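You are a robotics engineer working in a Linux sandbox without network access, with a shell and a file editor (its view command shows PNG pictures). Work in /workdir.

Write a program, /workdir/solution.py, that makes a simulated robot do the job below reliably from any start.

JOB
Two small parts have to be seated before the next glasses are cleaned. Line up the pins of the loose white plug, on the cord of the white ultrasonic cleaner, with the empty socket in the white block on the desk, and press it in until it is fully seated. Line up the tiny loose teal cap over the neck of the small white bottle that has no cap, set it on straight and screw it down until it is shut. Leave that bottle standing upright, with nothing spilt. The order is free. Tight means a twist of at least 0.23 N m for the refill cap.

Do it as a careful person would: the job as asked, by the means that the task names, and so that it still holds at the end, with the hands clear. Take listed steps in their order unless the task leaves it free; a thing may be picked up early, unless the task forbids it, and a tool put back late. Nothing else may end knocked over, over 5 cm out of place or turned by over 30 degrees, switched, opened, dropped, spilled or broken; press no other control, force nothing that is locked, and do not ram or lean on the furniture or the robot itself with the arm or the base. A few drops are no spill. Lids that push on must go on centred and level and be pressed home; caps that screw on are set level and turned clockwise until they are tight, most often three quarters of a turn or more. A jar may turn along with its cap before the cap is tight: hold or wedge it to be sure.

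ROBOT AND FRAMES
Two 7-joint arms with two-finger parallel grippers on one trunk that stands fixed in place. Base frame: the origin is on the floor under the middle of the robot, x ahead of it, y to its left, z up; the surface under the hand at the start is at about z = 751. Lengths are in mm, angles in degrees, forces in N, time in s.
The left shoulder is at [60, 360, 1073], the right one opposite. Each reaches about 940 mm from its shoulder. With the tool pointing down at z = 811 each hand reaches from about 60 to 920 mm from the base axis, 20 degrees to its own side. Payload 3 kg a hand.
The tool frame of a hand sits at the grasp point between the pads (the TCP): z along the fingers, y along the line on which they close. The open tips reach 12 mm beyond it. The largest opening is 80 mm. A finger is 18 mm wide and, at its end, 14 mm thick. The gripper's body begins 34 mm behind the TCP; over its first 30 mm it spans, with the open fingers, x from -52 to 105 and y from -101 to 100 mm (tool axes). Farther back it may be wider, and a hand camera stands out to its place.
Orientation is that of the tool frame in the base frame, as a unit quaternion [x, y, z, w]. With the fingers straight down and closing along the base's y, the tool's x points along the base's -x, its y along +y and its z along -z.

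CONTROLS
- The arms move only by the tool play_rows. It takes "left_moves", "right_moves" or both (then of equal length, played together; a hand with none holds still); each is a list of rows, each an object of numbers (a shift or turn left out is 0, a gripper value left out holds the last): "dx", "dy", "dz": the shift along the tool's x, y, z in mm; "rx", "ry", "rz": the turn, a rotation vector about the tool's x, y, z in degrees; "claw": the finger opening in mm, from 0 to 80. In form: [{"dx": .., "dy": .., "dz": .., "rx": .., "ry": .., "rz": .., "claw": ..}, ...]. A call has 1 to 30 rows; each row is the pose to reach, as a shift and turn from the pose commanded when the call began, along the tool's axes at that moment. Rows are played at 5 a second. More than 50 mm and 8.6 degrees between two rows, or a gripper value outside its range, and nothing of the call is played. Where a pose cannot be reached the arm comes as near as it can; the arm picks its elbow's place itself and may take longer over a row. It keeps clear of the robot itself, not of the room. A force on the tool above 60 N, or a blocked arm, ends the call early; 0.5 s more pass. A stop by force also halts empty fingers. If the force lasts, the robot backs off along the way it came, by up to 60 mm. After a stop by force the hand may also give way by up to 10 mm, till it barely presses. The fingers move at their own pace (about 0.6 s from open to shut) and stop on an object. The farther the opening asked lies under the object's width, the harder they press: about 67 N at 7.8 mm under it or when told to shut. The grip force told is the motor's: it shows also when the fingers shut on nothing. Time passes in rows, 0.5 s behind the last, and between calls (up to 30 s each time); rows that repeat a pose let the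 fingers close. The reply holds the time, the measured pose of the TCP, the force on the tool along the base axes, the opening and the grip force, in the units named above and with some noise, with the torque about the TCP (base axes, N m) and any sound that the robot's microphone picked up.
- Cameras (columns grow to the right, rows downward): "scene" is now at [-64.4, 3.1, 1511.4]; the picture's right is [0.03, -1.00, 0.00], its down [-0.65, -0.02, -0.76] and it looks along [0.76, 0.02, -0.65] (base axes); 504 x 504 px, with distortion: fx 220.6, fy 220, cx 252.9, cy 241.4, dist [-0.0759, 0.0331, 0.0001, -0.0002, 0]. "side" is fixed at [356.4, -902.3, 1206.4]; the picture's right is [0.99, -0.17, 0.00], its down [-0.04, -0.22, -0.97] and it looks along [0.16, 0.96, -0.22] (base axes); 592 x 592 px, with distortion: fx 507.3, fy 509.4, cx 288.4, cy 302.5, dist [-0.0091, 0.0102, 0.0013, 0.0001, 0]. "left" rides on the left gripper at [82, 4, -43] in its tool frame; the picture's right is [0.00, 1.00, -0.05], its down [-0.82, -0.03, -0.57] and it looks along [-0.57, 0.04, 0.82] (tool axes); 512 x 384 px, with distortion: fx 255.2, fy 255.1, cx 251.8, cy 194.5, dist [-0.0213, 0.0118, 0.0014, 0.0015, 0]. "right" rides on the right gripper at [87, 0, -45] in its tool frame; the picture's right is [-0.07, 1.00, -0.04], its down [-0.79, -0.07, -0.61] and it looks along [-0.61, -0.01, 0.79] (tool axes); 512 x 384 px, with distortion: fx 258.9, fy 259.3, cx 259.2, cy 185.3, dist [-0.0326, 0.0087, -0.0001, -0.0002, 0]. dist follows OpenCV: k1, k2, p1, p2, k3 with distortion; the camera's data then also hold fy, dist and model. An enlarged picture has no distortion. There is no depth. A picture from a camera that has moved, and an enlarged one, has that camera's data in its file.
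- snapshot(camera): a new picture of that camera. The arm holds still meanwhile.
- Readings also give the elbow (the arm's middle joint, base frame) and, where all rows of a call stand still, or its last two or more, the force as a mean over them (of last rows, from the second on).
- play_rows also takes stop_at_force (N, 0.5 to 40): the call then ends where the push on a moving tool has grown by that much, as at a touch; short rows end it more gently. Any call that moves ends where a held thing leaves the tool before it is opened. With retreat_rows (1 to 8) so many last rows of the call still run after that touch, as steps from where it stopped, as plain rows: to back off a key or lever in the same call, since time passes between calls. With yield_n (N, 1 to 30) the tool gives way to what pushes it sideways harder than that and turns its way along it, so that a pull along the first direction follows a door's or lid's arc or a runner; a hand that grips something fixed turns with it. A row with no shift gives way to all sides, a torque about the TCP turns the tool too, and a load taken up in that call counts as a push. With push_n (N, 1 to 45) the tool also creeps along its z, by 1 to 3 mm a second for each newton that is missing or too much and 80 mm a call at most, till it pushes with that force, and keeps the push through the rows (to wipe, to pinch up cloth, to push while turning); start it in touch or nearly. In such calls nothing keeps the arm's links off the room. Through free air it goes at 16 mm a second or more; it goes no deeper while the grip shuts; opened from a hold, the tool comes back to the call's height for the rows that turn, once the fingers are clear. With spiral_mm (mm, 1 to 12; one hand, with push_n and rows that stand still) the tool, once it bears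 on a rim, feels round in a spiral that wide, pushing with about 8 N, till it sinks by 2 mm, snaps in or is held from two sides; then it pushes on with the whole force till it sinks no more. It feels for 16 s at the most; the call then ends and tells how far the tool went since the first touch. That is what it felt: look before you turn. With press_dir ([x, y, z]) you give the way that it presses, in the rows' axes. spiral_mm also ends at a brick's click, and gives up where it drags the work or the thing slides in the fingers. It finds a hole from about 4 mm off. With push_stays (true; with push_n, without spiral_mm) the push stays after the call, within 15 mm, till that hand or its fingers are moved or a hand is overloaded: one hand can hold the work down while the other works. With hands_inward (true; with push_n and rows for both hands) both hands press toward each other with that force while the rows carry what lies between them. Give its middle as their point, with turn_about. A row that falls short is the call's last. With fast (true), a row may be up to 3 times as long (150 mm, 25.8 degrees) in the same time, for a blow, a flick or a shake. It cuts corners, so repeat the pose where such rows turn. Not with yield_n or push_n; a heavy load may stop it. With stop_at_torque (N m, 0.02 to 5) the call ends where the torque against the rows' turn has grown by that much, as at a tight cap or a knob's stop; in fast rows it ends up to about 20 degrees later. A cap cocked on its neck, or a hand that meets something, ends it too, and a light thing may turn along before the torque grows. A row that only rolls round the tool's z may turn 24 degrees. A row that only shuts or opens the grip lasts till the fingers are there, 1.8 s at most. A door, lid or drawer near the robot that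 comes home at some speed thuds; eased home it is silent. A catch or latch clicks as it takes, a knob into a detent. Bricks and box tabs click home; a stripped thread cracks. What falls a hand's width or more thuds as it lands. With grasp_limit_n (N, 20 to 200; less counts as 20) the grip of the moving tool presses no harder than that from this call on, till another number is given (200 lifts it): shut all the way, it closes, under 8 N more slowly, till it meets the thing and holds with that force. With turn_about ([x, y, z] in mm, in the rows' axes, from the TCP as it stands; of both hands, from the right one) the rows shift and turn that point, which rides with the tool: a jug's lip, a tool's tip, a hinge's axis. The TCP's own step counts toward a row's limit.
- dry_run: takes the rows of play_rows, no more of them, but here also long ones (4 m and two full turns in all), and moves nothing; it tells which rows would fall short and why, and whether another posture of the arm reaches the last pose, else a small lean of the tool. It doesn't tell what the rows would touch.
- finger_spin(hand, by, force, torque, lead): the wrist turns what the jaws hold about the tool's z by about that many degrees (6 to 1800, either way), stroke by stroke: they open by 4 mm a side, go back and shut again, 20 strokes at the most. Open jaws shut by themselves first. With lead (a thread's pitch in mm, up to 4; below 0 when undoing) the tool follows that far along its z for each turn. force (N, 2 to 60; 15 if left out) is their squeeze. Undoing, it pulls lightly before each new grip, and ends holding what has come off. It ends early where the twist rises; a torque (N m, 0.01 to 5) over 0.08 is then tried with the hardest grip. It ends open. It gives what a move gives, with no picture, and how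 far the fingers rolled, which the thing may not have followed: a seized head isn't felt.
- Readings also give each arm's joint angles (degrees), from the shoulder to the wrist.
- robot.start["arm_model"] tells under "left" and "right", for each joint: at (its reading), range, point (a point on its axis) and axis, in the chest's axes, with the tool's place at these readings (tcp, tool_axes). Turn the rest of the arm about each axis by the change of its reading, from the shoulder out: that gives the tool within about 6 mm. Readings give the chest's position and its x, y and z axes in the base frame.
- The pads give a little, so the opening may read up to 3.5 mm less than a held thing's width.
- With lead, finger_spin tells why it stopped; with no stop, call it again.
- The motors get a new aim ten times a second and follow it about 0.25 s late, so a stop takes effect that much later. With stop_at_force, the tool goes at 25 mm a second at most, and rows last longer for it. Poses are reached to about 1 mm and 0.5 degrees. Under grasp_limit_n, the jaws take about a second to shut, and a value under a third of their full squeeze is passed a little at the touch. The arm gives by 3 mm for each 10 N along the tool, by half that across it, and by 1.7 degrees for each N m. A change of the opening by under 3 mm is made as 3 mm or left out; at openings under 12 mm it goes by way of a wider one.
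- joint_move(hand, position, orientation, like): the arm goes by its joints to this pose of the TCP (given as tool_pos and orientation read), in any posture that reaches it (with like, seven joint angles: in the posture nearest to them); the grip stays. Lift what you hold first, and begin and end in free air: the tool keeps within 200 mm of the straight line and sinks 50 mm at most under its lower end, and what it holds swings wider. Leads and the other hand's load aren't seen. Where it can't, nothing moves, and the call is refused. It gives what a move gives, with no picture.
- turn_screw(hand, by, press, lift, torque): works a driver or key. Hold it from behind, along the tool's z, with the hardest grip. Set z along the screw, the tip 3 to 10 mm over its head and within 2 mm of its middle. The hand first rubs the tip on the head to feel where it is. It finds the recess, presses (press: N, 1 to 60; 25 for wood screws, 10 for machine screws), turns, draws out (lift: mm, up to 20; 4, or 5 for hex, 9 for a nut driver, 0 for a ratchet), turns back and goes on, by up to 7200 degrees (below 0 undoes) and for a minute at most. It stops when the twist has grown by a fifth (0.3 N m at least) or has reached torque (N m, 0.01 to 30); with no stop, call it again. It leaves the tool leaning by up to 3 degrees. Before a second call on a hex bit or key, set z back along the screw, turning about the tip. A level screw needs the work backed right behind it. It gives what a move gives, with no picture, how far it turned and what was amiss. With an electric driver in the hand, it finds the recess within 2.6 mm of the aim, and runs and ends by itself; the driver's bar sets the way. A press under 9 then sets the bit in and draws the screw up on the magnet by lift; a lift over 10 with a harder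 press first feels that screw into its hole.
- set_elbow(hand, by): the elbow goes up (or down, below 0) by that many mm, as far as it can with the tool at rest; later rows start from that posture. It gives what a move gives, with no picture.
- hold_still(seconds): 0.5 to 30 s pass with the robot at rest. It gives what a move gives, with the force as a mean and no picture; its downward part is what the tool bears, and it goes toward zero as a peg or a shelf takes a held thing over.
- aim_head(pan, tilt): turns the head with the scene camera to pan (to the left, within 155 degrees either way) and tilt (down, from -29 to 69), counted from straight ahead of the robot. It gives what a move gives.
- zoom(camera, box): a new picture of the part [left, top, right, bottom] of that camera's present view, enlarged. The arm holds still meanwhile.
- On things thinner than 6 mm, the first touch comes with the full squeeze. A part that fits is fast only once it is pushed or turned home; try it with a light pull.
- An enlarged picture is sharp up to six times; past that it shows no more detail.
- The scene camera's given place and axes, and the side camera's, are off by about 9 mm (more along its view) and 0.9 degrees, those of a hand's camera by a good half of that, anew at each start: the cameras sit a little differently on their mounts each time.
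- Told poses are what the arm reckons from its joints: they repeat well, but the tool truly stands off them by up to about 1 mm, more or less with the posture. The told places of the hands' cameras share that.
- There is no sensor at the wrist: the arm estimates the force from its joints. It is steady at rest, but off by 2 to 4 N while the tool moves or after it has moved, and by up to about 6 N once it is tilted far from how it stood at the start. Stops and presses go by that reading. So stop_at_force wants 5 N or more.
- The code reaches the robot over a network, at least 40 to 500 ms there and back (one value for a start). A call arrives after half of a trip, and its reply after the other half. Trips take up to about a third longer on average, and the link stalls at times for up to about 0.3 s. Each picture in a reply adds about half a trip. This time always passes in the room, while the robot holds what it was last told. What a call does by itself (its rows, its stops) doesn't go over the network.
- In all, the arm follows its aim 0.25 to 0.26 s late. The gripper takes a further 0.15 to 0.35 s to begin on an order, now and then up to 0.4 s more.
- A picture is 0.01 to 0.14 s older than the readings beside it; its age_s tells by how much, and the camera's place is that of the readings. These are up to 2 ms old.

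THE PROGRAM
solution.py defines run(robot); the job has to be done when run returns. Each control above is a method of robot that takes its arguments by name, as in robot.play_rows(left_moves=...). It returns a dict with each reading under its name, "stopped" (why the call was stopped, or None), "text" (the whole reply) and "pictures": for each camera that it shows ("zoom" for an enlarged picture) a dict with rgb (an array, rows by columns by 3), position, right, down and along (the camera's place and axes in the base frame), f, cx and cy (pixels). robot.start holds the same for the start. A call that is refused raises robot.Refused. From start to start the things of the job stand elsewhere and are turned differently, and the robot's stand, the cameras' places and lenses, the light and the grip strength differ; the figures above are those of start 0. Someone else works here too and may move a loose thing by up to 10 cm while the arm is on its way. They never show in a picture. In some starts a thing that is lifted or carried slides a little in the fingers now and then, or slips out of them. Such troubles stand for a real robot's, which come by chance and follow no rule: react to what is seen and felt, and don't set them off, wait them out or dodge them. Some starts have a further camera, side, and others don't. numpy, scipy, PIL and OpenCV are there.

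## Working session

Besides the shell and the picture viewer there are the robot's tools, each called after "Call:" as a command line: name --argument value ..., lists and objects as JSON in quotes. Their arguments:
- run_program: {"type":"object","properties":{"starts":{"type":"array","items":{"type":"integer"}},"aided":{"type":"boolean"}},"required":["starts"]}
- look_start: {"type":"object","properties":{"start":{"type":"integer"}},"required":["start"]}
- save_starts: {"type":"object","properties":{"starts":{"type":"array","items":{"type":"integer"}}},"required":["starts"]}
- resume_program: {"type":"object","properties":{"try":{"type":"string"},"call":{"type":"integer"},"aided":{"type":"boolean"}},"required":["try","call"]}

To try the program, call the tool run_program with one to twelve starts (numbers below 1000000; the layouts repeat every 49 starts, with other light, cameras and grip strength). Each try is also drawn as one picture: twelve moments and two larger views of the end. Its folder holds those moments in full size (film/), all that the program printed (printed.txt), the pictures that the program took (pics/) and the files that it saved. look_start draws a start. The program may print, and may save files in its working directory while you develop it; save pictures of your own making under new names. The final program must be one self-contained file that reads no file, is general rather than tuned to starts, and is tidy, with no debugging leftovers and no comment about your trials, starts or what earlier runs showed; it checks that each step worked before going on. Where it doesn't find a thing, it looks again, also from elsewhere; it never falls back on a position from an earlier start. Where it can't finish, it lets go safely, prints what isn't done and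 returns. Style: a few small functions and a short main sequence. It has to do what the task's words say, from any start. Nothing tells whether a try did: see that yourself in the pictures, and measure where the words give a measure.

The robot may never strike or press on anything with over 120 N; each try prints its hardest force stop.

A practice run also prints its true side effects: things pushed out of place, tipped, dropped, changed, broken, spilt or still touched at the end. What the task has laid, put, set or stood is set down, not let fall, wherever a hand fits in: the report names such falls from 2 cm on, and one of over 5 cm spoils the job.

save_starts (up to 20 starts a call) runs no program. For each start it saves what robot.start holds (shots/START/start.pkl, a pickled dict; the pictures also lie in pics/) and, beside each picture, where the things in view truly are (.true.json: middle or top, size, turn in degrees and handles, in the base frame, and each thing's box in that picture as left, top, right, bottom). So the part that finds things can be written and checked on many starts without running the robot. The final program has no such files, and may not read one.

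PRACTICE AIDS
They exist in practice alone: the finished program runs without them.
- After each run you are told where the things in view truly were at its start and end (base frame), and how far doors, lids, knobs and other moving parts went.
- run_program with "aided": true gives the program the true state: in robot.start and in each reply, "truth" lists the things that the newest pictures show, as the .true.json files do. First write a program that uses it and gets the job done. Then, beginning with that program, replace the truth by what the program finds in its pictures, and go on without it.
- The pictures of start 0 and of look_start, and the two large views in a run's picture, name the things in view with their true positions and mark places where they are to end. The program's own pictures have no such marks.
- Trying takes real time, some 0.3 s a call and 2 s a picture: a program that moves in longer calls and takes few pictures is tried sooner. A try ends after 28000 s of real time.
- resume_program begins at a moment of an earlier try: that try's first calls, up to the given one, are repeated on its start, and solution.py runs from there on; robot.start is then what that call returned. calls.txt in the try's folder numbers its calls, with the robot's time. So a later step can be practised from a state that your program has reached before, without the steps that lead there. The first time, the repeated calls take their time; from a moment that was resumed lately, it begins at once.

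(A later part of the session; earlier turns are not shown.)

```bash
cd /workdir && cat src/e_fit.py src/f_find.py src/g_cap.py
```

```text
# ---------------------------------------------------------------- shapes and their outlines

def turned(*profile):
    """Points of a body of revolution, from pairs of radius and height."""
    return np.concatenate([circle(*ring) for ring in profile])


def rounded_box(size, radius):
    ball = unit(np.array(list(itertools.product((-1, -0.4, -0.01, 0.01, 0.4, 1), repeat=3))))
    return np.sign(ball) * (np.array(size) / 2 - radius) + radius * ball


# A shape is a list of convex parts. The origin is under the cap and the bottle, and in the plug's middle.
CAP = [turned((12.2, 0), (12.2, 14), (11.4, 15.2))]
BOTTLE = [turned((19.5, 0), (22.1, 2.6), (22.1, 75.5), (19, 84.3), (9.7, 91)), turned((9.7, 90), (9.7, 104))]
PLUG = [rounded_box((35, 39, 23), 4), apply(pose(2 * UP, (90, 0, 0)), turned((5.2, 18.5), (5.2, 34))),
        *(turned((2.3, -11), (2.3, -29), (1.1, -31)) + (x, 0, 0) for x in (-9.5, 9.5))]


def outline(shape, place, view):
    """Points on the shape's silhouette, their pixels, and the outward directions there in the picture."""
    points, normals, hulls = [], [], []
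    for part in shape:
        part = apply(place, part)
        ring = cv2.convexHull(view.project(part).astype(np.float32), returnPoints=False)[:, 0]
        corners = part[np.r_[ring, ring[0]]]
        pixels = view.project(corners)
        sides = np.diff(pixels, axis=0)
        outward = unit(sides[:, ::-1] * (1, -1))
        run = np.r_[0, length(sides).cumsum()]
        stops = np.arange(0, run[-1], view.scale(place[:3, 3]))
        points.append(np.array([np.interp(stops, run, values) for values in corners.T]).T)
        normals.append(outward[np.searchsorted(run, stops, "right") - 1])
        hulls.append((outward, (outward * pixels[1:]).sum(1)))
    points, normals = np.concatenate(points), np.concatenate(normals)
    pixels = view.project(points)
    shown = ((pixels > 5) & (pixels < view.size - 5)).all(1)
    for outward, levels in hulls:
        shown &= (pixels @ outward.T - levels).max(1) > -0.1
    return points[shown], pixels[shown], normals[shown]


def edges(shape, place, view, reach):
    """For each outline point: how a change of pose moves it, the way to the nearby edge, its blur and its strength."""
    points, pixels, normals = outline(shape, place, view)
    if not len(points):
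        return np.zeros((0, 9))
    ways, scale = np.linspace(-reach, reach, 31), view.scale(points)[:, None]
    line = pixels[:, None] + (ways * scale)[..., None] * normals[:, None]
    ahead, behind = (sample(view.tones, line + side * normals[:, None]) for side in (1.5, -1.5))
    change = length(ahead - behind) / (length(ahead + behind).mean(1, keepdims=True) + 100)
    odds = (change * np.exp(-(ways / reach) ** 2) + 1e-4) ** 4
    odds /= odds.sum(1, keepdims=True)
    way = odds @ ways
    rays = view.rays(pixels) @ view.pose[:3, :3]
    across = np.c_[normals, -(normals * rays[:, :2]).sum(1) / rays[:, 2]] @ view.pose[:3, :3].T @ place[:3, :3]
    swing = np.radians(np.cross(apply(inverse(place), points), across))
    return np.c_[across, swing, way, odds @ ways ** 2 - way ** 2, np.tanh(change.max(1) / 0.04) ** 2]


def fit(shape, place, views, freedom, reaches=(8, 6, 4, 3, 2, 1.5, 1, 1, 0.7)):
    """Move the shape till its outline lies on edges. Gives the share of it that does, and the pose.

    freedom tells how far it may shift along and turn about each of its axes in one round.
    """
    for reach in reaches:
        found = np.concatenate([edges(shape, place, view, reach) for view in views])
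        J, (way, blur, strength) = found[:, :6] * freedom, found[:, 6:].T
        weighted = J.T * strength / (blur + way ** 2 + (reach / 3) ** 2) / 5
        step = np.linalg.solve(weighted @ J + np.eye(6), weighted @ way) * freedom
        place = place @ pose(step[:3], step[3:])
    return Fit((strength * (abs(way) < reach / 2)).sum() / (len(way) + 1), place)


def best_fit(fits):
    return max(fits, key=lambda found: found.share)


def standouts(view, feet, colour, radius, height):
    """The three of these feet on which a cylinder of that size best stands out by its colour."""
    signal = np.log(view.rgb + 25) @ np.float32(colour)
    away = unit((feet - view.pose[:3, 3]) * (1, 1, 0))[:, None]
    axis, across = feet[:, None] + np.outer(np.linspace(0, height, 8), UP), np.cross(away, UP)

    def contrast(points, outward):
        inside, outside = (sample(signal, view.project(points + r * outward)) for r in (radius - 5, radius + 5))
        return np.tanh((inside - outside) / 0.15)

    sides = np.minimum(contrast(axis, across), contrast(axis, -across))
    votes = np.c_[sides, contrast(axis[:, :1], -away), contrast(axis[:, -1:], away)].sum(1)
    for _ in range(3):
        best = feet[votes.argmax()]
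        votes[length(feet - best) < 50] = -np.inf
        yield best


# ---------------------------------------------------------------- finding things

def survey(cell):
    """Find the socket, and with it the desk frame and the true seats of the cameras."""
    for arm in cell.arms:
        arm.move(arm.rest)
    height = 751 + 80
    for pan, y in ((0, -170), (-20, -400), (10, 100)):
        cell.turn_head(pan, 45)
        view = cell.view((870, y, height), 260)
        holes = find_holes(view, height)
        if holes is not None:
            break
    else:
        raise Failed("the socket was not found")
    sights = [("scene", view, holes)]
    cell.room.desk = pose(view.on_level(holes, height).mean(0) - 80 * UP)
    cell.room.boxes["unknown"] = [(-620, -80, 0), (-220, 600, 110)]
    for arm in (cell.right, cell.left):
        for side, slope, distance, roll in ((180, 35, 400, 180), (180, 22, 250, 180), (205, 35, 260, 260),
                                            (155, 35, 260, 100), (180, 45, 230, 20)):
            target = cell.room.at(0, 0, 80)
            if arm.aim(target, side, slope, distance, (roll, roll - 30, roll + 30)):
                view = arm.view(target, 70)
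                holes = find_holes(view, target[2])
                if holes is not None:
                    sights.append((arm.side, view, holes))
                    cell.room.desk, corrections = calibrate(sights, cell.room.desk)
        arm.park()
        if sum(sight[0] == arm.side for sight in sights) < 2:
            raise Failed("the socket could not be seen from near by")
    cell.corrections = corrections
    cell.turn_head(0, 45)


def spots(cell, low, high, *looks):
    """Where a thing may stand in a part of the desk, with the camera that shows it: the head's, then a hand's."""
    feet = apply(cell.room.desk, np.mgrid[low[0]:high[0]:4, low[1]:high[1]:4, :1].reshape(3, -1).T)
    cell.park()
    for camera, side in ((cell, None), (cell.right, 250), (cell.right, 130)):
        if side is None or camera.aim(feet.mean(0), side, 60, 480):
            for foot in standouts(camera.view(feet.mean(0), (high[1] - low[1]) / 2), feet, *looks):
                yield camera, foot


def measure(camera, shape, foot, rise=4):
    """The fit of an upright thing that stands near that point; rise is how far its height may be off."""
    height = shape[-1][:, 2].max()
    view = camera.view(foot + height / 2 * UP, 35 + height / 2.5)
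    place = fit(shape, pose(foot), [view], (8, 8, 0, 0, 0, 0), (18, 14, 10, 7, 5)).place
    return fit(shape, place, [view], (4, 4, rise, 0, 0, 0), (4, 3, 2, 1.5, 1.5, 1.2, 1.2, 1.2))


def find_bottle(cell):
    """The foot of the bottle that stands in front of the cleaner, and whether the cap is on it."""
    for name in ("unknown", "bottle"):
        cell.room.boxes.pop(name, None)
    for camera, foot in spots(cell, (-630, -100), (-210, 610), WHITE, 22, 76):
        share, place = measure(camera, BOTTLE, foot, rise=0)
        if share > 0.65:
            foot = place[:3, 3]
            cell.room.note_bottle(foot)
            view = camera.view(foot + 90 * UP, 60)
            top, body = np.log(sample(view.rgb, view.project(foot + np.outer((104, 50), UP))[None])[0] + 25) @ TEAL
            return foot, top - body > 0.15
    raise Failed("no standing bottle was found")


def fit_cap(views, middle):
    """The pose of the loose cap, whichever way up it lies. Its open end shows a rim around a hollow."""
    guesses = [pose(middle, spin * UP) @ pose(turn=(tip, 0, 0)) for spin, tip in ((0, 0), (0, 90), (60, 90), (120, 90))]
    share, cap = best_fit(fit(CAP, guess @ pose(-7.6 * UP), views, (5, 5, 5, 10, 10, 0), (14, 10, 7, 5, 4, 3, 2, 1.5, 1.5, 1.5))
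                          for guess in guesses)
    ends = (cap, cap @ pose(15.2 * UP, (180, 0, 0)))
    view, k = min(itertools.product(views, (0, 1)), key=lambda pair: unit(pair[0].pose[:3, 3] - middle) @ ends[pair[1]][:3, 2])
    rings = sample(view.rgb[..., 1], view.project(apply(ends[k], [circle(radius) for radius in (7, 9.5, 10.5, 11.5)])))
    fit_cap.hollow = np.median(rings[0] / rings.max(0))  # DEBUG
    return Fit(share, ends[k] if np.median(rings[0] / rings.max(0)) < 0.87 else ends[1 - k])


def find_cap(cell):
    arm = cell.right
    for _, foot in spots(cell, (-630, -200), (-100, 610), TEAL, 12, 15):
        place = foot + 9 * UP
        views = [arm.view(place, 40) for side in (235, 180, 125) if arm.aim(place, side, 45, 260)]
        if len(views) > 1:
            share, cap = fit_cap(views, place)
            if share > 0.7:
                return cap
    raise Failed("the cap was not found")


def confirm(arm, shape, foot, slack):
    """The exact foot of a thing, by a look from the hand just before it is touched."""
    share, place = measure(arm, shape, foot)
    if share < 0.6 or length(place[:3, 3] - foot) > slack:
        raise Failed("a thing is no longer where it was seen")
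    return place[:3, 3]


def whiteness(view):
    """A picture in which the plug and its cord stand out from the mat, its print and the desk."""
    return np.log(view.rgb + 0.4 * view.rgb.mean()) @ np.float32((0.55, 1, -0.55))


def cord_votes(view, height, hidden):
    """For each pixel, from -1 to 1, how much it looks like a part of the cord or may hide one."""
    vote = np.tanh(cv2.morphologyEx(whiteness(view), cv2.MORPH_TOPHAT, view.disc(height, 16)) / 0.12 - 0.8)
    for part in hidden:
        cv2.fillConvexPoly(vote, cv2.convexHull(np.int32(view.project(part))), 0.5)
    vote[[0, -1]] = vote[:, [0, -1]] = 0
    return vote


def trace_cord(room, views, plug=None):
    """The cord's course from the plug, or else from the cleaner, by a beam search in steps of 10 mm."""
    outlet = room.at(*CORD_OUTLET)
    if plug is None:
        cords, hidden = RNG.normal(outlet, (10, 10, 2), (800, 1, 3)) + [(-3, 9, 0), (0, 0, 0)], []
    else:
        cords, hidden = apply(plug, [[(0, -24, 2), (0, -34, 2)]]), [apply(plug, PLUG[0] * 1.1)]
    votes, scores = [cord_votes(view, room.desk[2, 3] + 50, hidden) for view in views], np.zeros(len(cords))
    for rest in range(CORD_LENGTH, 0, -10):
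        parents = RNG.integers(len(cords), size=30000)
        last = unit(cords[parents, -1] - cords[parents, -2])
        ahead = unit(RNG.normal(last, 0.35))
        points = cords[parents, -1:] + ahead[:, None] * [[3.3], [6.7], [10]]
        tips, height = points[:, -1], points[:, -1, 2] - room.desk[2, 3]
        scores = scores[parents] - 3 * length(ahead - last) ** 2 - 7 * length(ahead - last) ** 6
        scores -= np.maximum(-height, height / 300) + 4 * room.at_block(tips)
        if hidden:
            scores -= np.maximum(0, length(tips - outlet) - rest - 50) + np.maximum(0, 19 - length(tips - plug[:3, 3]))
        for vote, view in zip(votes, views):
            pixels = view.project(cords)
            fresh = (length(pixels[:, :-3] - pixels[:, -1:]) > 7 * view.scale(cords[:, -1:])).all(1)
            scores += np.minimum(sample(vote, view.project(points)).min(1), fresh[parents]) * 4 / len(views)
        order = np.argsort(-scores)
        keep = order[np.sort(np.unique(tips[order] // 4 @ (1, 1e3, 1e6), return_index=True)[1])[:800]]
        cords, scores = np.concatenate([cords[parents[keep]], tips[keep, None]], 1), scores[keep]
    trace_cord.score = scores[0]  # DEBUG
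    return ndimage.gaussian_filter1d(ndimage.zoom(cords[0], (3, 1), order=1), 2, axis=0, mode="nearest")


def spot_plug(room, views):
    """About where the plug is: the white lump to which the cord leads from the cleaner."""
    end = trace_cord(room, views)[-4]
    places = RNG.normal((*end[:2], room.desk[2, 3] + 25), (40, 40, 5), (9000, 3))
    votes = -(length(places - end) / 130) ** 2 - room.at_block(places)
    for view in views:
        rings = (view.project(places[:, None] + circle(radius) @ view.pose[:3, :3].T) for radius in (9, 36))
        inside, around = (np.sort(sample(whiteness(view), ring)) for ring in rings)
        votes += np.tanh((inside[:, 16] - around[:, 32]) / 0.2) / len(views)
    return places[votes.argmax()]


def fit_plug(room, views, middle, spread):
    """The fit of the plug that lies about that near to the point, whichever way round."""
    def rated(guess):
        share, place = fit(PLUG, guess, views, (5, 5, 5, 10, 10, 10), (6, 5, 4, 3, 2, 1.5, 1.2))
        lowest = apply(place, np.concatenate(PLUG))[:, 2].min() - room.desk[2, 3] - 1
        return Fit(share + place[2, 2] / 50 - max(0, abs(lowest) - 4) / 60, place)

    guesses = pose(RNG.normal(middle, spread, (50, 3)), RNG.normal(0, 90, (50, 3)))
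    best = best_fit(fit(PLUG[:1], guess, views, (5, 5, 5, 12, 12, 12), (16, 12, 10, 8, 6, 5, 4, 3, 3)) for guess in guesses)
    flips = pose(turn=Rotation.create_group("O").as_rotvec(degrees=True))
    for changes in (flips, pose(RNG.normal(0, 2, (16, 3)), RNG.normal(0, 12, (16, 3))), flips):
        best = best_fit(rated(guess) for guess in (best.place, *best.place @ changes))
    fit_plug.last = best  # DEBUG
    return best


def find_plug(cell):
    """The pose of the loose plug, and the course of its cord from there."""
    arm, room = cell.right, cell.room
    cell.park()
    middle, swing = room.at(-130, 150, 40), RNG.normal(0, 30 * cell.variety)
    near, wide = [], [cell.view(middle, 240)]
    wide += [arm.view(middle, 220) for side in (135, 240) if arm.aim(middle, side + swing, 40, 430)]
    place = spot_plug(room, wide)
    for side, slope in ((250, 45), (190, 75), (185, 40), (125, 50)):
        if arm.aim(place, side + swing, slope, 300):
            near.append(arm.view(place, 70))
            wide.append(arm.view((2 * place + room.at(*CORD_OUTLET)) / 3, 200))
    if len(near) < 2:
        raise Failed("the plug could not be seen from two sides")
    closer, fits = spot_plug(room, wide), []
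    for around, spread, enough in ((closer if length(closer - place) < 70 else place, 4, 0.84), (place, 9, 0.8), (place, 12, 0.7)):
        fits.append(fit_plug(room, near, around, spread))
        share, plug = best_fit(fits)
        if share > enough:
            return plug, trace_cord(room, wide, plug)
    raise Failed("the plug was not found")


# ---------------------------------------------------------------- the cap

def hook(arm, held, mouth, heading, turn):
    """Catch the neck with one side of the cap's rim, level the cap and lower it; tells whether it sank on."""
    def at(out, depth, tilt):
        rim = pose(mouth, heading * UP) @ pose((10.3 + out, 0, -depth), (0, tilt, 0))
        return rim @ pose((-10.3, 0, 0), (turn - heading) * UP) @ inverse(held)

    def sunk():
        return mouth[2] - (arm.tool @ held)[2, 3]

    arm.settle(at(2.8, -6, 18))
    path = ((2.8, -2, 18), (2.8, 2, 18), (2.8, 2, 18), (0, 2, 18), (-1.5, 2, 18), (-2.2, 2.3, 12), (-2.8, 2.6, 6),
            (-3.3, 3, 0), (-3.3, 3, 0))
    before = arm.read("wrist_force")[2]
    arm.play([inverse(arm.tool) @ at(*step) for step in path])
    if arm.read("wrist_force")[2] - before < 6:
        arm.move(at(-2, 13, 0), 2, stop_at_force=7)
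    if 1.3 < sunk() < 6:
        arm.move(at(-2, 13, 0), 2, stop_at_force=10)
    return sunk() > 4


def seat_cap(arm, held, bottle, heading):
    """Set the held cap on the neck, each new try at a slightly different turn. A bottle that comes up with it is capped."""
    home = bottle
    arm.carry([tool_pose(bottle + 150 * UP, heading)])
    for turn in (0, 10, -10, 5, -5, 15, 2, 12, -8, 7, -3, -13):
        bottle = confirm(arm, BOTTLE, bottle, 25)
        cap = arm.tool @ held
        cap = fit(CAP, cap, [arm.view(cap[:3, 3], 30)], (0.1, 0.3, 3, 0, 0.5, 0), (6, 4, 3, 2, 1.5, 1)).place
        held = inverse(arm.tool) @ cap
        towards_home = heading if (bottle - home) @ arm.tool[:3, 0] > -6 else heading + 180
        if hook(arm, held, bottle + 104 * UP, towards_home, turn):
            return
        arm.carry([tool_pose(bottle + 150 * UP, heading)])
        if measure(arm, BOTTLE, bottle + 34 * UP, rise=0.3).share > 0.7:
            return arm.put_down([tool_pose(bottle + 105 * UP, heading)])
    raise Failed("the cap did not go on the neck")


def set_cap(plan, cap, bottle):
    """Pick the upright cap up and set it on the bottle."""
    _, arm, route, _ = begin([plan])
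    heading = heading_of(route[0])
    arm.grip(50)
    arm.approach(tool_pose(confirm(arm, CAP, cap, 25) + 60 * UP, heading))
    grasp = tool_pose(confirm(arm, CAP, cap, 25) + 16 * UP, heading)
    arm.approach(grasp)
    try:
        arm.take(24.4)
        arm.carry([shifted(grasp, 125 * UP)])
        seat_cap(arm, inverse(tool_pose(16 * UP, heading)), bottle, heading)
    except Failed:
        if arm.holds():
            arm.put_down([shifted(arm.tool, 25 * UP), shifted(grasp, 125 * UP), grasp])
        raise
    finally:
        arm.withdraw(50, 110)


def rearrange_cap(cell, cap, bottle):
    """Move the cap to an open spot and, unless it is upright, tip it about a quarter turn towards that."""
    middle, axis = apply(cap, 7.6 * UP), cap[:3, 2]
    middle[2] = max(apply(cap, CAP[0])[:, 2].min(), cell.room.desk[2, 3]) + 17.5
    headings = range(0, 360, 20) if abs(axis[2]) > 0.7 else [bearing(axis)]
    moves = [(h + a, lean, lean) for h in headings for a in (0, 180) for lean in (0, 30, 45)]
    if axis[2] < 0.7:
        moves += [move for h in headings for low in (-28, -23, -18) for move in ((h, low, 48), (h + 180, 48, low))]
    places = [cell.room.at(-400, y, 17.5) for y in range(-80, 300, 40)]
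    place = min((p for p in places if length(p - bottle) > 190), key=lambda p: length(p - middle))
    routes, merits = [], []
    for (heading, first, last), swing in itertools.product(moves, (0, 70, -70, 140, -140)):
        pick, put = tool_pose(middle, heading, first), tool_pose(place, heading + swing, last)
        routes.append([shifted(T, z * UP) for T, z in ((pick, 110), (pick, 0), (pick, 20), (put, 20), (put, 0))])
        merits.append(abs(last - first) / 10 - abs(swing) / 200)
    _, arm, route, _ = begin([arm.choose(routes, 50, merits, margin=12) for arm in cell.arms])
    arm.grip(50)
    try:
        arm.approach(route[1])
        arm.take(24.4)
        arm.put_down(route[2:])
    finally:
        arm.grip(50)
        arm.move(shifted(arm.tool, 110 * UP), 20)


def put_cap_on(cell, bottle):
    """Bring the cap to where it can be taken from above, if need be, and set it on the bottle."""
    for _ in range(6):
        cap = find_cap(cell)
        cell.park()
        foot = cap[:3, 3]
        stops = ((foot, 130, 0), (foot, 16, 0), (foot, 130, 0), (bottle, 150, 0), (bottle, 122, 18), (bottle, 122, -18))
        routes = [[tool_pose(p + z * UP, heading, lean) for p, z, lean in stops] for heading in range(0, 360, 20)]
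        plan = cap[2, 2] > 0.9 and best_plan(arm.choose(routes, 50, margin=20, least=6) for arm in cell.arms)
        if plan:
            return set_cap(plan, foot, bottle)
        rearrange_cap(cell, cap, bottle)
    raise Failed("the cap could not be turned upright")


def plan_screwing(cell, bottle):
    """Plans for one hand to hold the bottle from the side and the other to turn the cap from across it."""
    holds = []
    for arm, heading in itertools.product(cell.arms, range(0, 360, 15)):
        grips = [tool_pose(bottle + z * UP, heading, lean) @ pose((0, 0, -3)) for lean, z in ((84, 62), (78, 57), (70, 50))]
        plan = arm.choose([[g @ pose((50, 0, -80)), g @ pose((10, 0, -55)), g] for g in grips], 70, margin=15, skip=["bottle"])
        holds += [plan] if plan else []
    options = list(itertools.product((50, 62), (245, 225, 205, 185, 165), (60, 30)))
    pairs = []
    for hold in sorted(holds, key=lambda plan: -plan.worth):
        routes = []
        for lean, across, stroke in options:
            turn = [tool_pose(bottle + 108 * UP, heading_of(hold.route[0]) + across - a, lean) for a in (0, stroke)]
            routes.append([turn[0] @ pose((0, 0, -60)), *turn])
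        beside = hold.postures[-1:]
        turn = hold.arm.other.choose(routes, 40, [o[2] / 50 for o in options], 20, skip=["bottle"], beside=beside)
        pairs += [(hold, turn)] if turn else []
        if len(pairs) == 8:
            break
    if not pairs:
        raise Failed("there is no room for both hands at the bottle")
    return max(pairs, key=lambda pair: pair[0].worth + pair[1].worth)


def stroke(arm, grasp, turns, squeeze):
    """Take the cap, turn it by each of the turns till the twist is ample, and let go. Gives the twist that it bore."""
    def twist():
        return -arm.other.read("ft_torque")[2]

    arm.settle(grasp)
    arm.grip(0, squeeze)
    down, start = -arm.tool[2, :3], twist()
    for turn in turns:
        steps = [pose(turn=down * a) for a in np.linspace(0, turn, int(turn / 7) + 2)[1:]]
        arm.play(steps, **(dict(push_n=6, press_dir=down.tolist()) if turn > 5 else {}))
        if twist() - start > 0.38:
            break
    loaded = twist()
    arm.grip(40)
    return min(loaded - start, loaded - twist())


def screw_cap(cell, seen):
    """Hold the bottle and turn the cap down till it has borne the twist twice."""
    hold, turn = plan_screwing(cell, seen)
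    holder, arm = hold.arm, turn.arm
    sweep = length(turn_of(inverse(turn.route[1]) @ turn.route[2]))
    with contextlib.ExitStack() as afterwards:
        holder.grip(70)
        holder.travel(hold.postures[0])
        holder.move(shifted(hold.route[1], confirm(holder, BOTTLE, seen, 25) - seen), 15)
        afterwards.callback(holder.move, hold.route[0], 15)
        aside = (confirm(holder, BOTTLE, seen, 25) - seen) * (1, 1, 0)
        holder.approach(shifted(hold.route[2], aside))
        afterwards.callback(holder.withdraw, 70, 50)
        holder.take(43, 45)
        arm.grip(40)
        arm.travel(turn.postures[0])
        afterwards.callback(arm.park)
        grasp = shifted(turn.route[1], confirm(arm, CAP, seen + aside + 95 * UP, 9) - seen - 95 * UP)
        arm.approach(grasp)
        afterwards.callback(arm.withdraw, 40, 60)
        for _ in range(int(900 / sweep)):
            if stroke(arm, grasp, [sweep], 22) > 0.1 and all(stroke(arm, grasp, [1] * 32, 45) > 0.28 for _ in range(2)):
                return
            grasp = shifted(grasp, -sweep / 180 * UP)
    raise Failed("the cap did not become tight")


def shut_bottle(cell):
    bottle, capped = find_bottle(cell)
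    if not capped:
        put_cap_on(cell, bottle)
        bottle, capped = find_bottle(cell)
    if not capped:
        raise Failed("the cap is not on the bottle")
    screw_cap(cell, bottle)
    if not find_bottle(cell)[1]:
        raise Failed("the cap came off again")
```

```bash
cd /workdir && cat src/h_plug.py
```

```text
# ---------------------------------------------------------------- the plug

def seat_of(room):
    """The plug's pose in the socket, with its cord hanging down."""
    return room.desk @ pose((-11.5, 0, 80), (0, 0, -90)) @ pose(turn=(90, 0, 0))


def about(point, turn):
    """The motion that turns things about a point, by a rotation vector."""
    return pose(point, turn) @ pose(-point)


def coil(hand, cord):
    """The turn of an upright hand at that place that would take the coils out of the cord: its writhe, undone."""
    far = np.outer(np.geomspace(3, 3000, 150), UP)
    line = np.r_[hand + far[::-1], np.linspace(hand, cord[0] + 20 * UP, 10)[:-1],
                 cord + np.linspace(20 * UP, 0, len(cord)), cord[-1] - far]
    steps, apart = np.gradient(line, axis=0), line[:, None] - line
    return -np.degrees(((np.cross(steps[:, None], steps) * apart).sum(2) / (length(apart) ** 3 + 1)).sum() / 2)


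def unwinding(room, plug, cord, beside):
    """The turn about the vertical that undoes the cord's coils and points it at the robot.

    beside tells where the hand comes down, as the cord may arch right over the plug.
    """
    turns = np.arange(-720, 721, 360) - bearing(plug[:3, 1] @ room.desk[:3, :3])
    return turns[abs(turns - coil(apply(plug, (beside, 0, 0)), cord)).argmin()]


def way_in(grasp, aside=0):
    """Poses that bring the hand down beside a grasp and then over to it, so that a finger pushes the cord away."""
    return [grasp @ pose((0, aside, -100)), grasp @ pose((0, aside, -32)), grasp]


def hindrance(arm, grasp, cord, claw):
    """How badly the hand gets into the cord, or its fingertips into other things, on the way to a grasp."""
    gap, height = arm.cell.room.clearance(apply(grasp, [[(0, side * (claw / 2 + 7), 2) for side in (1, -1)]]), 11, ())
    swept = np.concatenate([apply(inverse(grasp), cord) + back * UP for back in range(0, 100, 6)])
    centres, radii = arm.kin.hand_spheres(claw)
    depths = (radii + 5 - cdist(swept, centres)).reshape(17, -1).max(1)
    return depths.clip(0).sum() / (claw - 12) + max(0, 4 - gap[0], 6 - height[0])


def sidesteps(grasp, cord):
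    """How far to either side of a grasp the hand has to come down, for the cord never to get between its fingers."""
    x, y, z = apply(inverse(grasp), cord[12:]).T
    passing, reach = (abs(x) < 11) & (z < 12), PLUG_CLAW / 2 + 14
    if (abs(y[passing & (z > -26)]) < reach - 3).any():
        return set()
    free = [aside for aside in range(-24, 25, 4) if (abs(y[passing & (z <= -26)] - aside) > reach + 3).all()]
    return {min(side, key=abs) for side in ([a for a in free if a <= 0], [a for a in free if a >= 0]) if side}


def side_grasps(plug, slants):
    """Ways to take the plug by its sides: tool pose, the plug's pose in the hand, and merit.

    The closing fingers swivel the plug square to them, but they do not roll it.
    """
    level = np.clip(np.degrees(np.arctan(plug[2, 0] / plug[2, 2])), -22, 22)
    for swivel, roll in itertools.product((0, 12, -12, 22, -22), {0, level * (abs(level) > 10)}):
        for slant, way_round in itertools.product(slants, (1, -1)):
            grip = pose(turn=(0, roll, 0)) @ tool_pose((0, 0, 0), 90 * way_round, -slant * way_round) @ pose(-7 * UP)
            yield about(plug[:3, 3], swivel * UP) @ plug @ grip, inverse(grip), -(abs(swivel) / 25 + abs(roll) / 16) ** 2


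def end_grasps(plug):
    """The same for taking it by its ends, with a finger's tip or edge next to the cord."""
    face = np.mgrid[-13:14, :1, -7:8].reshape(3, -1).T
    for slant, way_round, back in itertools.product(range(0, 360, 12), (0, 180), ((0, 0, -19.5), (16, 0, -10), (-16, 0, -10))):
        grip = tool_pose(2 * UP, way_round, slant) @ pose(back)
        covered = (abs(apply(inverse(grip), face)[:, ::2] - (0, 3)) < 9).all(1).sum()
        if covered > 25:
            yield plug @ grip, inverse(grip), covered / 40 - 3.5


def pin_grasps(plug):
    """The same for taking it across both pins."""
    for way_round, slant in itertools.product((90, -90), range(0, 61, 12)):
        grip = pose(-26 * UP, (0, 180, 0)) @ tool_pose((0, 0, 0), way_round, slant) @ pose(-4 * UP)
        yield plug @ grip, inverse(grip), -(slant / 72) ** 2


def reaches(cell, grasps, plug, cord):
    """For those of the grasps that keep clear of the cord: the way in, the plug's pose in the hand, merit and unwinding."""
    turns = {side: unwinding(cell.room, plug, cord, 20 * side) for side in (-1, 0, 1)}
    for grasp, held, merit in grasps:
        if grasp[2, 2] < 0 and cell.right.hand_gaps([[grasp]], PLUG_CLAW)[0] > 3:
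            for aside in sidesteps(grasp, cord):
                way = way_in(grasp, aside)
                yield (way, held, merit - hindrance(cell.right, grasp, cord, PLUG_CLAW) - (aside / 14) ** 2,
                       turns[np.sign(round(apply(inverse(plug) @ way[1], -20 * UP)[0] / 24))])


def shows_pins(arm, held):
    """Whether the hand's camera sees the pins of a plug held like that."""
    return unit(apply(inverse(held), arm.mount[:3, 3]))[2] < 0.5


def elbow_room(room, spot):
    """The merit of a spot in the desk frame, by its distance from the bottle."""
    return min(0, length(np.subtract(spot, room.boxes["bottle"][0])) - 170) / 30


def twirl(room, grasp, places, turn):
    """Poses of the upright hand at these places of the desk frame, turning evenly on the way."""
    headings = heading_of(grasp) + np.linspace(0, turn, len(places))
    return pose(apply(room.desk, places), np.outer(headings, UP)) * (1, -1, -1, 1)


def swings(room, grasp, turn):
    """Ways, with their merits, to turn the hand over the open desk. A cord still coiled bears no pull.

    A wide turn to the right can also be spared, by drawing the coil up and out into a twist.
    """
    here = (inverse(room.desk) @ grasp)[:3, 3] * (1, 1, 0)
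    for spot, early, short in itertools.product(SWING_SPOTS, (0, 0.5, 1), (0, 40, 80)):
        places = np.linspace(here + early * (spot - here), spot, 4)
        pull = max(0, length(places[0] - CORD_OUTLET) - length(here - CORD_OUTLET))
        yield (twirl(room, grasp, places + 85 * UP, turn - np.clip(turn, -short, short)),
               elbow_room(room, spot) - pull / 30 - short / 200 - abs(turn) / 400)
    if turn < -120:
        places = (-220, 150, 100), (-225, 165, 300), (-215, 75, 245), (-170, 10, 170)
        yield twirl(room, grasp, places, turn + 360), elbow_room(room, (-220, 150, 0)) - 2


def plan_carrying(cell, ways, beside=(None,)):
    """A plan that takes the plug in one of these ways, swings it round over the open desk and brings it to the socket."""
    routes, merits = [], []
    for way, held, merit, turn in ways:
        ends = [seat_of(cell.room) @ pose(out * UP) @ inverse(held) for out in (50, 11)]
        merit += shows_pins(cell.right, held) / 3 - 2 * (ends[0][2, 2] + 0.65) ** 2
        for swing, ease in swings(cell.room, standing(way[2] @ held) @ inverse(held), turn):
            routes.append([*way, shifted(way[2], 20 * UP), *swing, *ends])
            merits.append(merit + ease)
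    return cell.right.choose(routes, 44, merits, margin=20, least=3, beside=beside)


def plan_plugging(cell, plug, cord):
    """A plan that brings the plug straight from the desk to the socket, or None."""
    return plan_carrying(cell, reaches(cell, side_grasps(plug, range(10, 70, 8)), plug, cord))


def plan_holding(cell, plug):
    """A plan for the left hand to take the plug by its pins from the right hand, or None."""
    grasps, _, merits = zip(*pin_grasps(plug))
    return cell.left.choose([way_in(grasp) for grasp in grasps], PINS_CLAW, merits, least=5)


def plan_retaking(cell, plug, turn, beside=None):
    """A plan that brings the plug from the left hand to the socket, or None."""
    ways = [(way_in(plug @ grip), held, 0, turn) for grip, held, merit in side_grasps(np.eye(4), range(26, 60, 8)) if not merit]
    return plan_carrying(cell, ways, [beside] * 3 + [cell.left.kin.zero])


def plan_giving(cell, ways, offer, heading, beside):
    """A plan that brings the plug from the desk up to the left hand and draws back, or None."""
    routes, merits, (hand, radii) = [], [], cell.right.kin.hand_spheres(PLUG_CLAW)
    for way, held, merit, turn in ways:
        away, _, holding = way_in(offer @ inverse(held))
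        if len(routes) < 500 and cell.right.apart(apply(holding, hand), radii, beside) > 8:
            for swing, ease in swings(cell.room, way[2], turn + heading):
                routes.append([*way, shifted(way[2], 20 * UP), *swing, holding, away])
                merits.append(merit + ease)
    return cell.right.choose(routes, 44, merits, margin=20, least=3, beside=[None] * 9 + [beside])


def offers(room):
    """Poses in which the plug can change hands, with its heading and its roll in them."""
    for spot, (heading, pitch, roll) in itertools.product(OFFER_SPOTS, OFFERS):
        neck = room.desk @ pose(spot, (heading - 90) * UP) @ pose(turn=(pitch, 0, 0))
        yield neck @ pose((0, 30, 0), (0, roll, 0)), heading, roll


def plan_handing(cell, plug, cord):
    """Where the right hand can hold the plug up for the left, with the plans for both; or None."""
    ways = reaches(cell, (*side_grasps(plug, range(0, 360, 10)), *end_grasps(plug)), plug, cord)
    ways, found = sorted(ways, key=lambda way: -way[2]), []
    for offer, heading, roll in offers(cell.room):
        twist = roll - bearing((plug[2, 2], -plug[2, 0]))
        hold = plan_holding(cell, offer)
        take = hold and plan_retaking(cell, offer, -heading, hold.postures[-1])
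        if give := take and plan_giving(cell, ways, offer, heading, hold.postures[-1]):
            found.append(Handing(give.worth + hold.worth + take.worth - 4.5 - (twist / 75) ** 4, offer, -heading, give, hold))
        DBG.append((heading, 0, roll, [p and round(float(p.worth), 1) for p in (hold, take, give)]))  # DEBUG
    return best_plan(found)


def plan_lifting(cell, plug, cord):
    """The same for a plug that lies with its pins up, which the left hand takes straight from the desk."""
    ways, found = list(reaches(cell, pin_grasps(plug), plug, cord)), []
    for offer, heading, roll in offers(cell.room):
        routes, merits = [], []
        for way, held, merit, turn in ways if abs(roll) > 60 else ():
            for swing, ease in swings(cell.room, way[2], turn + heading):
                routes.append([*way, shifted(way[2], 20 * UP), *swing, offer @ inverse(held)])
                merits.append(merit + ease)
        hold = cell.left.choose(routes, 44, merits, margin=20, least=3)
        if take := hold and plan_retaking(cell, offer, -heading, hold.postures[-1]):
            found.append(Handing(hold.worth + take.worth, offer, -heading, None, hold))
        DBG.append((heading, 0, roll, [p and round(float(p.worth), 1) for p in (hold, take)]))  # DEBUG
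    return best_plan(found)


def standing(plug):
    """The plug's pose when it stands on its pins and its cord, at the same place."""
    return pose(plug[:3, 3], (bearing(plug[:3, 1]) - 90) * UP) @ pose(turn=(22, 0, 0))


def way_down(room, rest, held):
    """Poses that set the held plug on the desk, turned like rest and under it, and take the hand away."""
    put = shifted(rest, (room.desk[2, 3] + 1 - apply(rest, np.concatenate(PLUG))[:, 2].min()) * UP) @ inverse(held)
    put[2, 3] = max(put[2, 3], room.desk[2, 3] + 15)
    return [shifted(put, 15 * UP), put, put @ pose(-75 * UP)]


def resting_places(room, plug, cord):
    """Poses on the open desk that the springy cord will put up with, and their merits.

    They lie on an arc round the cleaner, with the plug turned a little out of its coil and its pins down.
    """
    turn, moved = min(unwinding(room, plug, cord, beside) for beside in (-15, 15)), []
    for arc in range(-70, 50, 12):
        left, right = np.clip(turn - arc - 225, 0, 70), np.clip(turn - arc + 200, -40, 0)
        place = about(cord[-1], arc * UP) @ about(cord[72], left * UP) @ about(cord[5], right * UP) @ plug
        spot, wound = (inverse(room.desk) @ place)[:3, 3], max(0, turn - arc - left - 240)
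        moved.append((place, elbow_room(room, spot) - (length(spot - (-190, 100, 25)) / 80) ** 2 - wound / 20))
    for place, merit in sorted(moved, key=lambda pair: -pair[1])[:3]:
        upright = standing(place)
        pitched = upright @ pose(turn=np.outer((-40, -20, 20), (1, 0, 0)))
        for rest in (*between(place, upright, (0, 0.3, 0.6, 1)), *pitched):
            yield rest, merit - length(turn_of(inverse(upright) @ rest)) / 20


def plan_shifting(cell, plug, cord):
    """A plan that lays the plug where it is easier to take, or None."""
    places, routes, merits = list(resting_places(cell.room, plug, cord)), [], []
    for way, held, merit, _ in reaches(cell, (*side_grasps(plug, range(0, 360, 10)), *end_grasps(plug)), plug, cord):
        for rest, room_there in places:
            routes.append([*way, shifted(way[2], 15 * UP), *way_down(cell.room, rest, held)])
            merits.append(merit + room_there)
    return best_plan(arm.choose(routes, PLUG_CLAW, merits, margin=20, least=3) for arm in cell.arms)


def plan_dragging(cell, cord):
    """A plan that draws the plug by its cord, in an arc round the cleaner, out to the open desk, or None."""
    outlet, routes, merits = cell.room.at(*CORD_OUTLET), [], []
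    arc = bearing(cell.room.at(-195, 100, 0) - outlet) - bearing(cord[0] - outlet)
    for k, skew, way_round, lean in itertools.product(range(12, 70, 6), (0, 20, -20), (0, 180), range(-50, 51, 10)):
        grasp = tool_pose(cord[k], bearing(cord[k + 3] - cord[k - 3]) + skew + way_round, lean)
        rise = max(0, cell.room.desk[2, 3] + 4.5 - apply(grasp, [(9, 0, 12), (-9, 0, 12)])[:, 2].min())
        drawn = [about(outlet, arc * share * UP) @ shifted(grasp, rise * UP) for share in (0, 1 / 3, 2 / 3, 1)]
        routes.append([drawn[0] @ pose(-75 * UP), *drawn, drawn[-1] @ pose(-75 * UP)])
        merits.append(-hindrance(cell.right, drawn[0], cord, CORD_CLAW) - k / 50 - abs(skew) / 40 - rise / 4)
    return best_plan(arm.choose(routes, CORD_CLAW, merits, margin=20, least=3) for arm in cell.arms)
```

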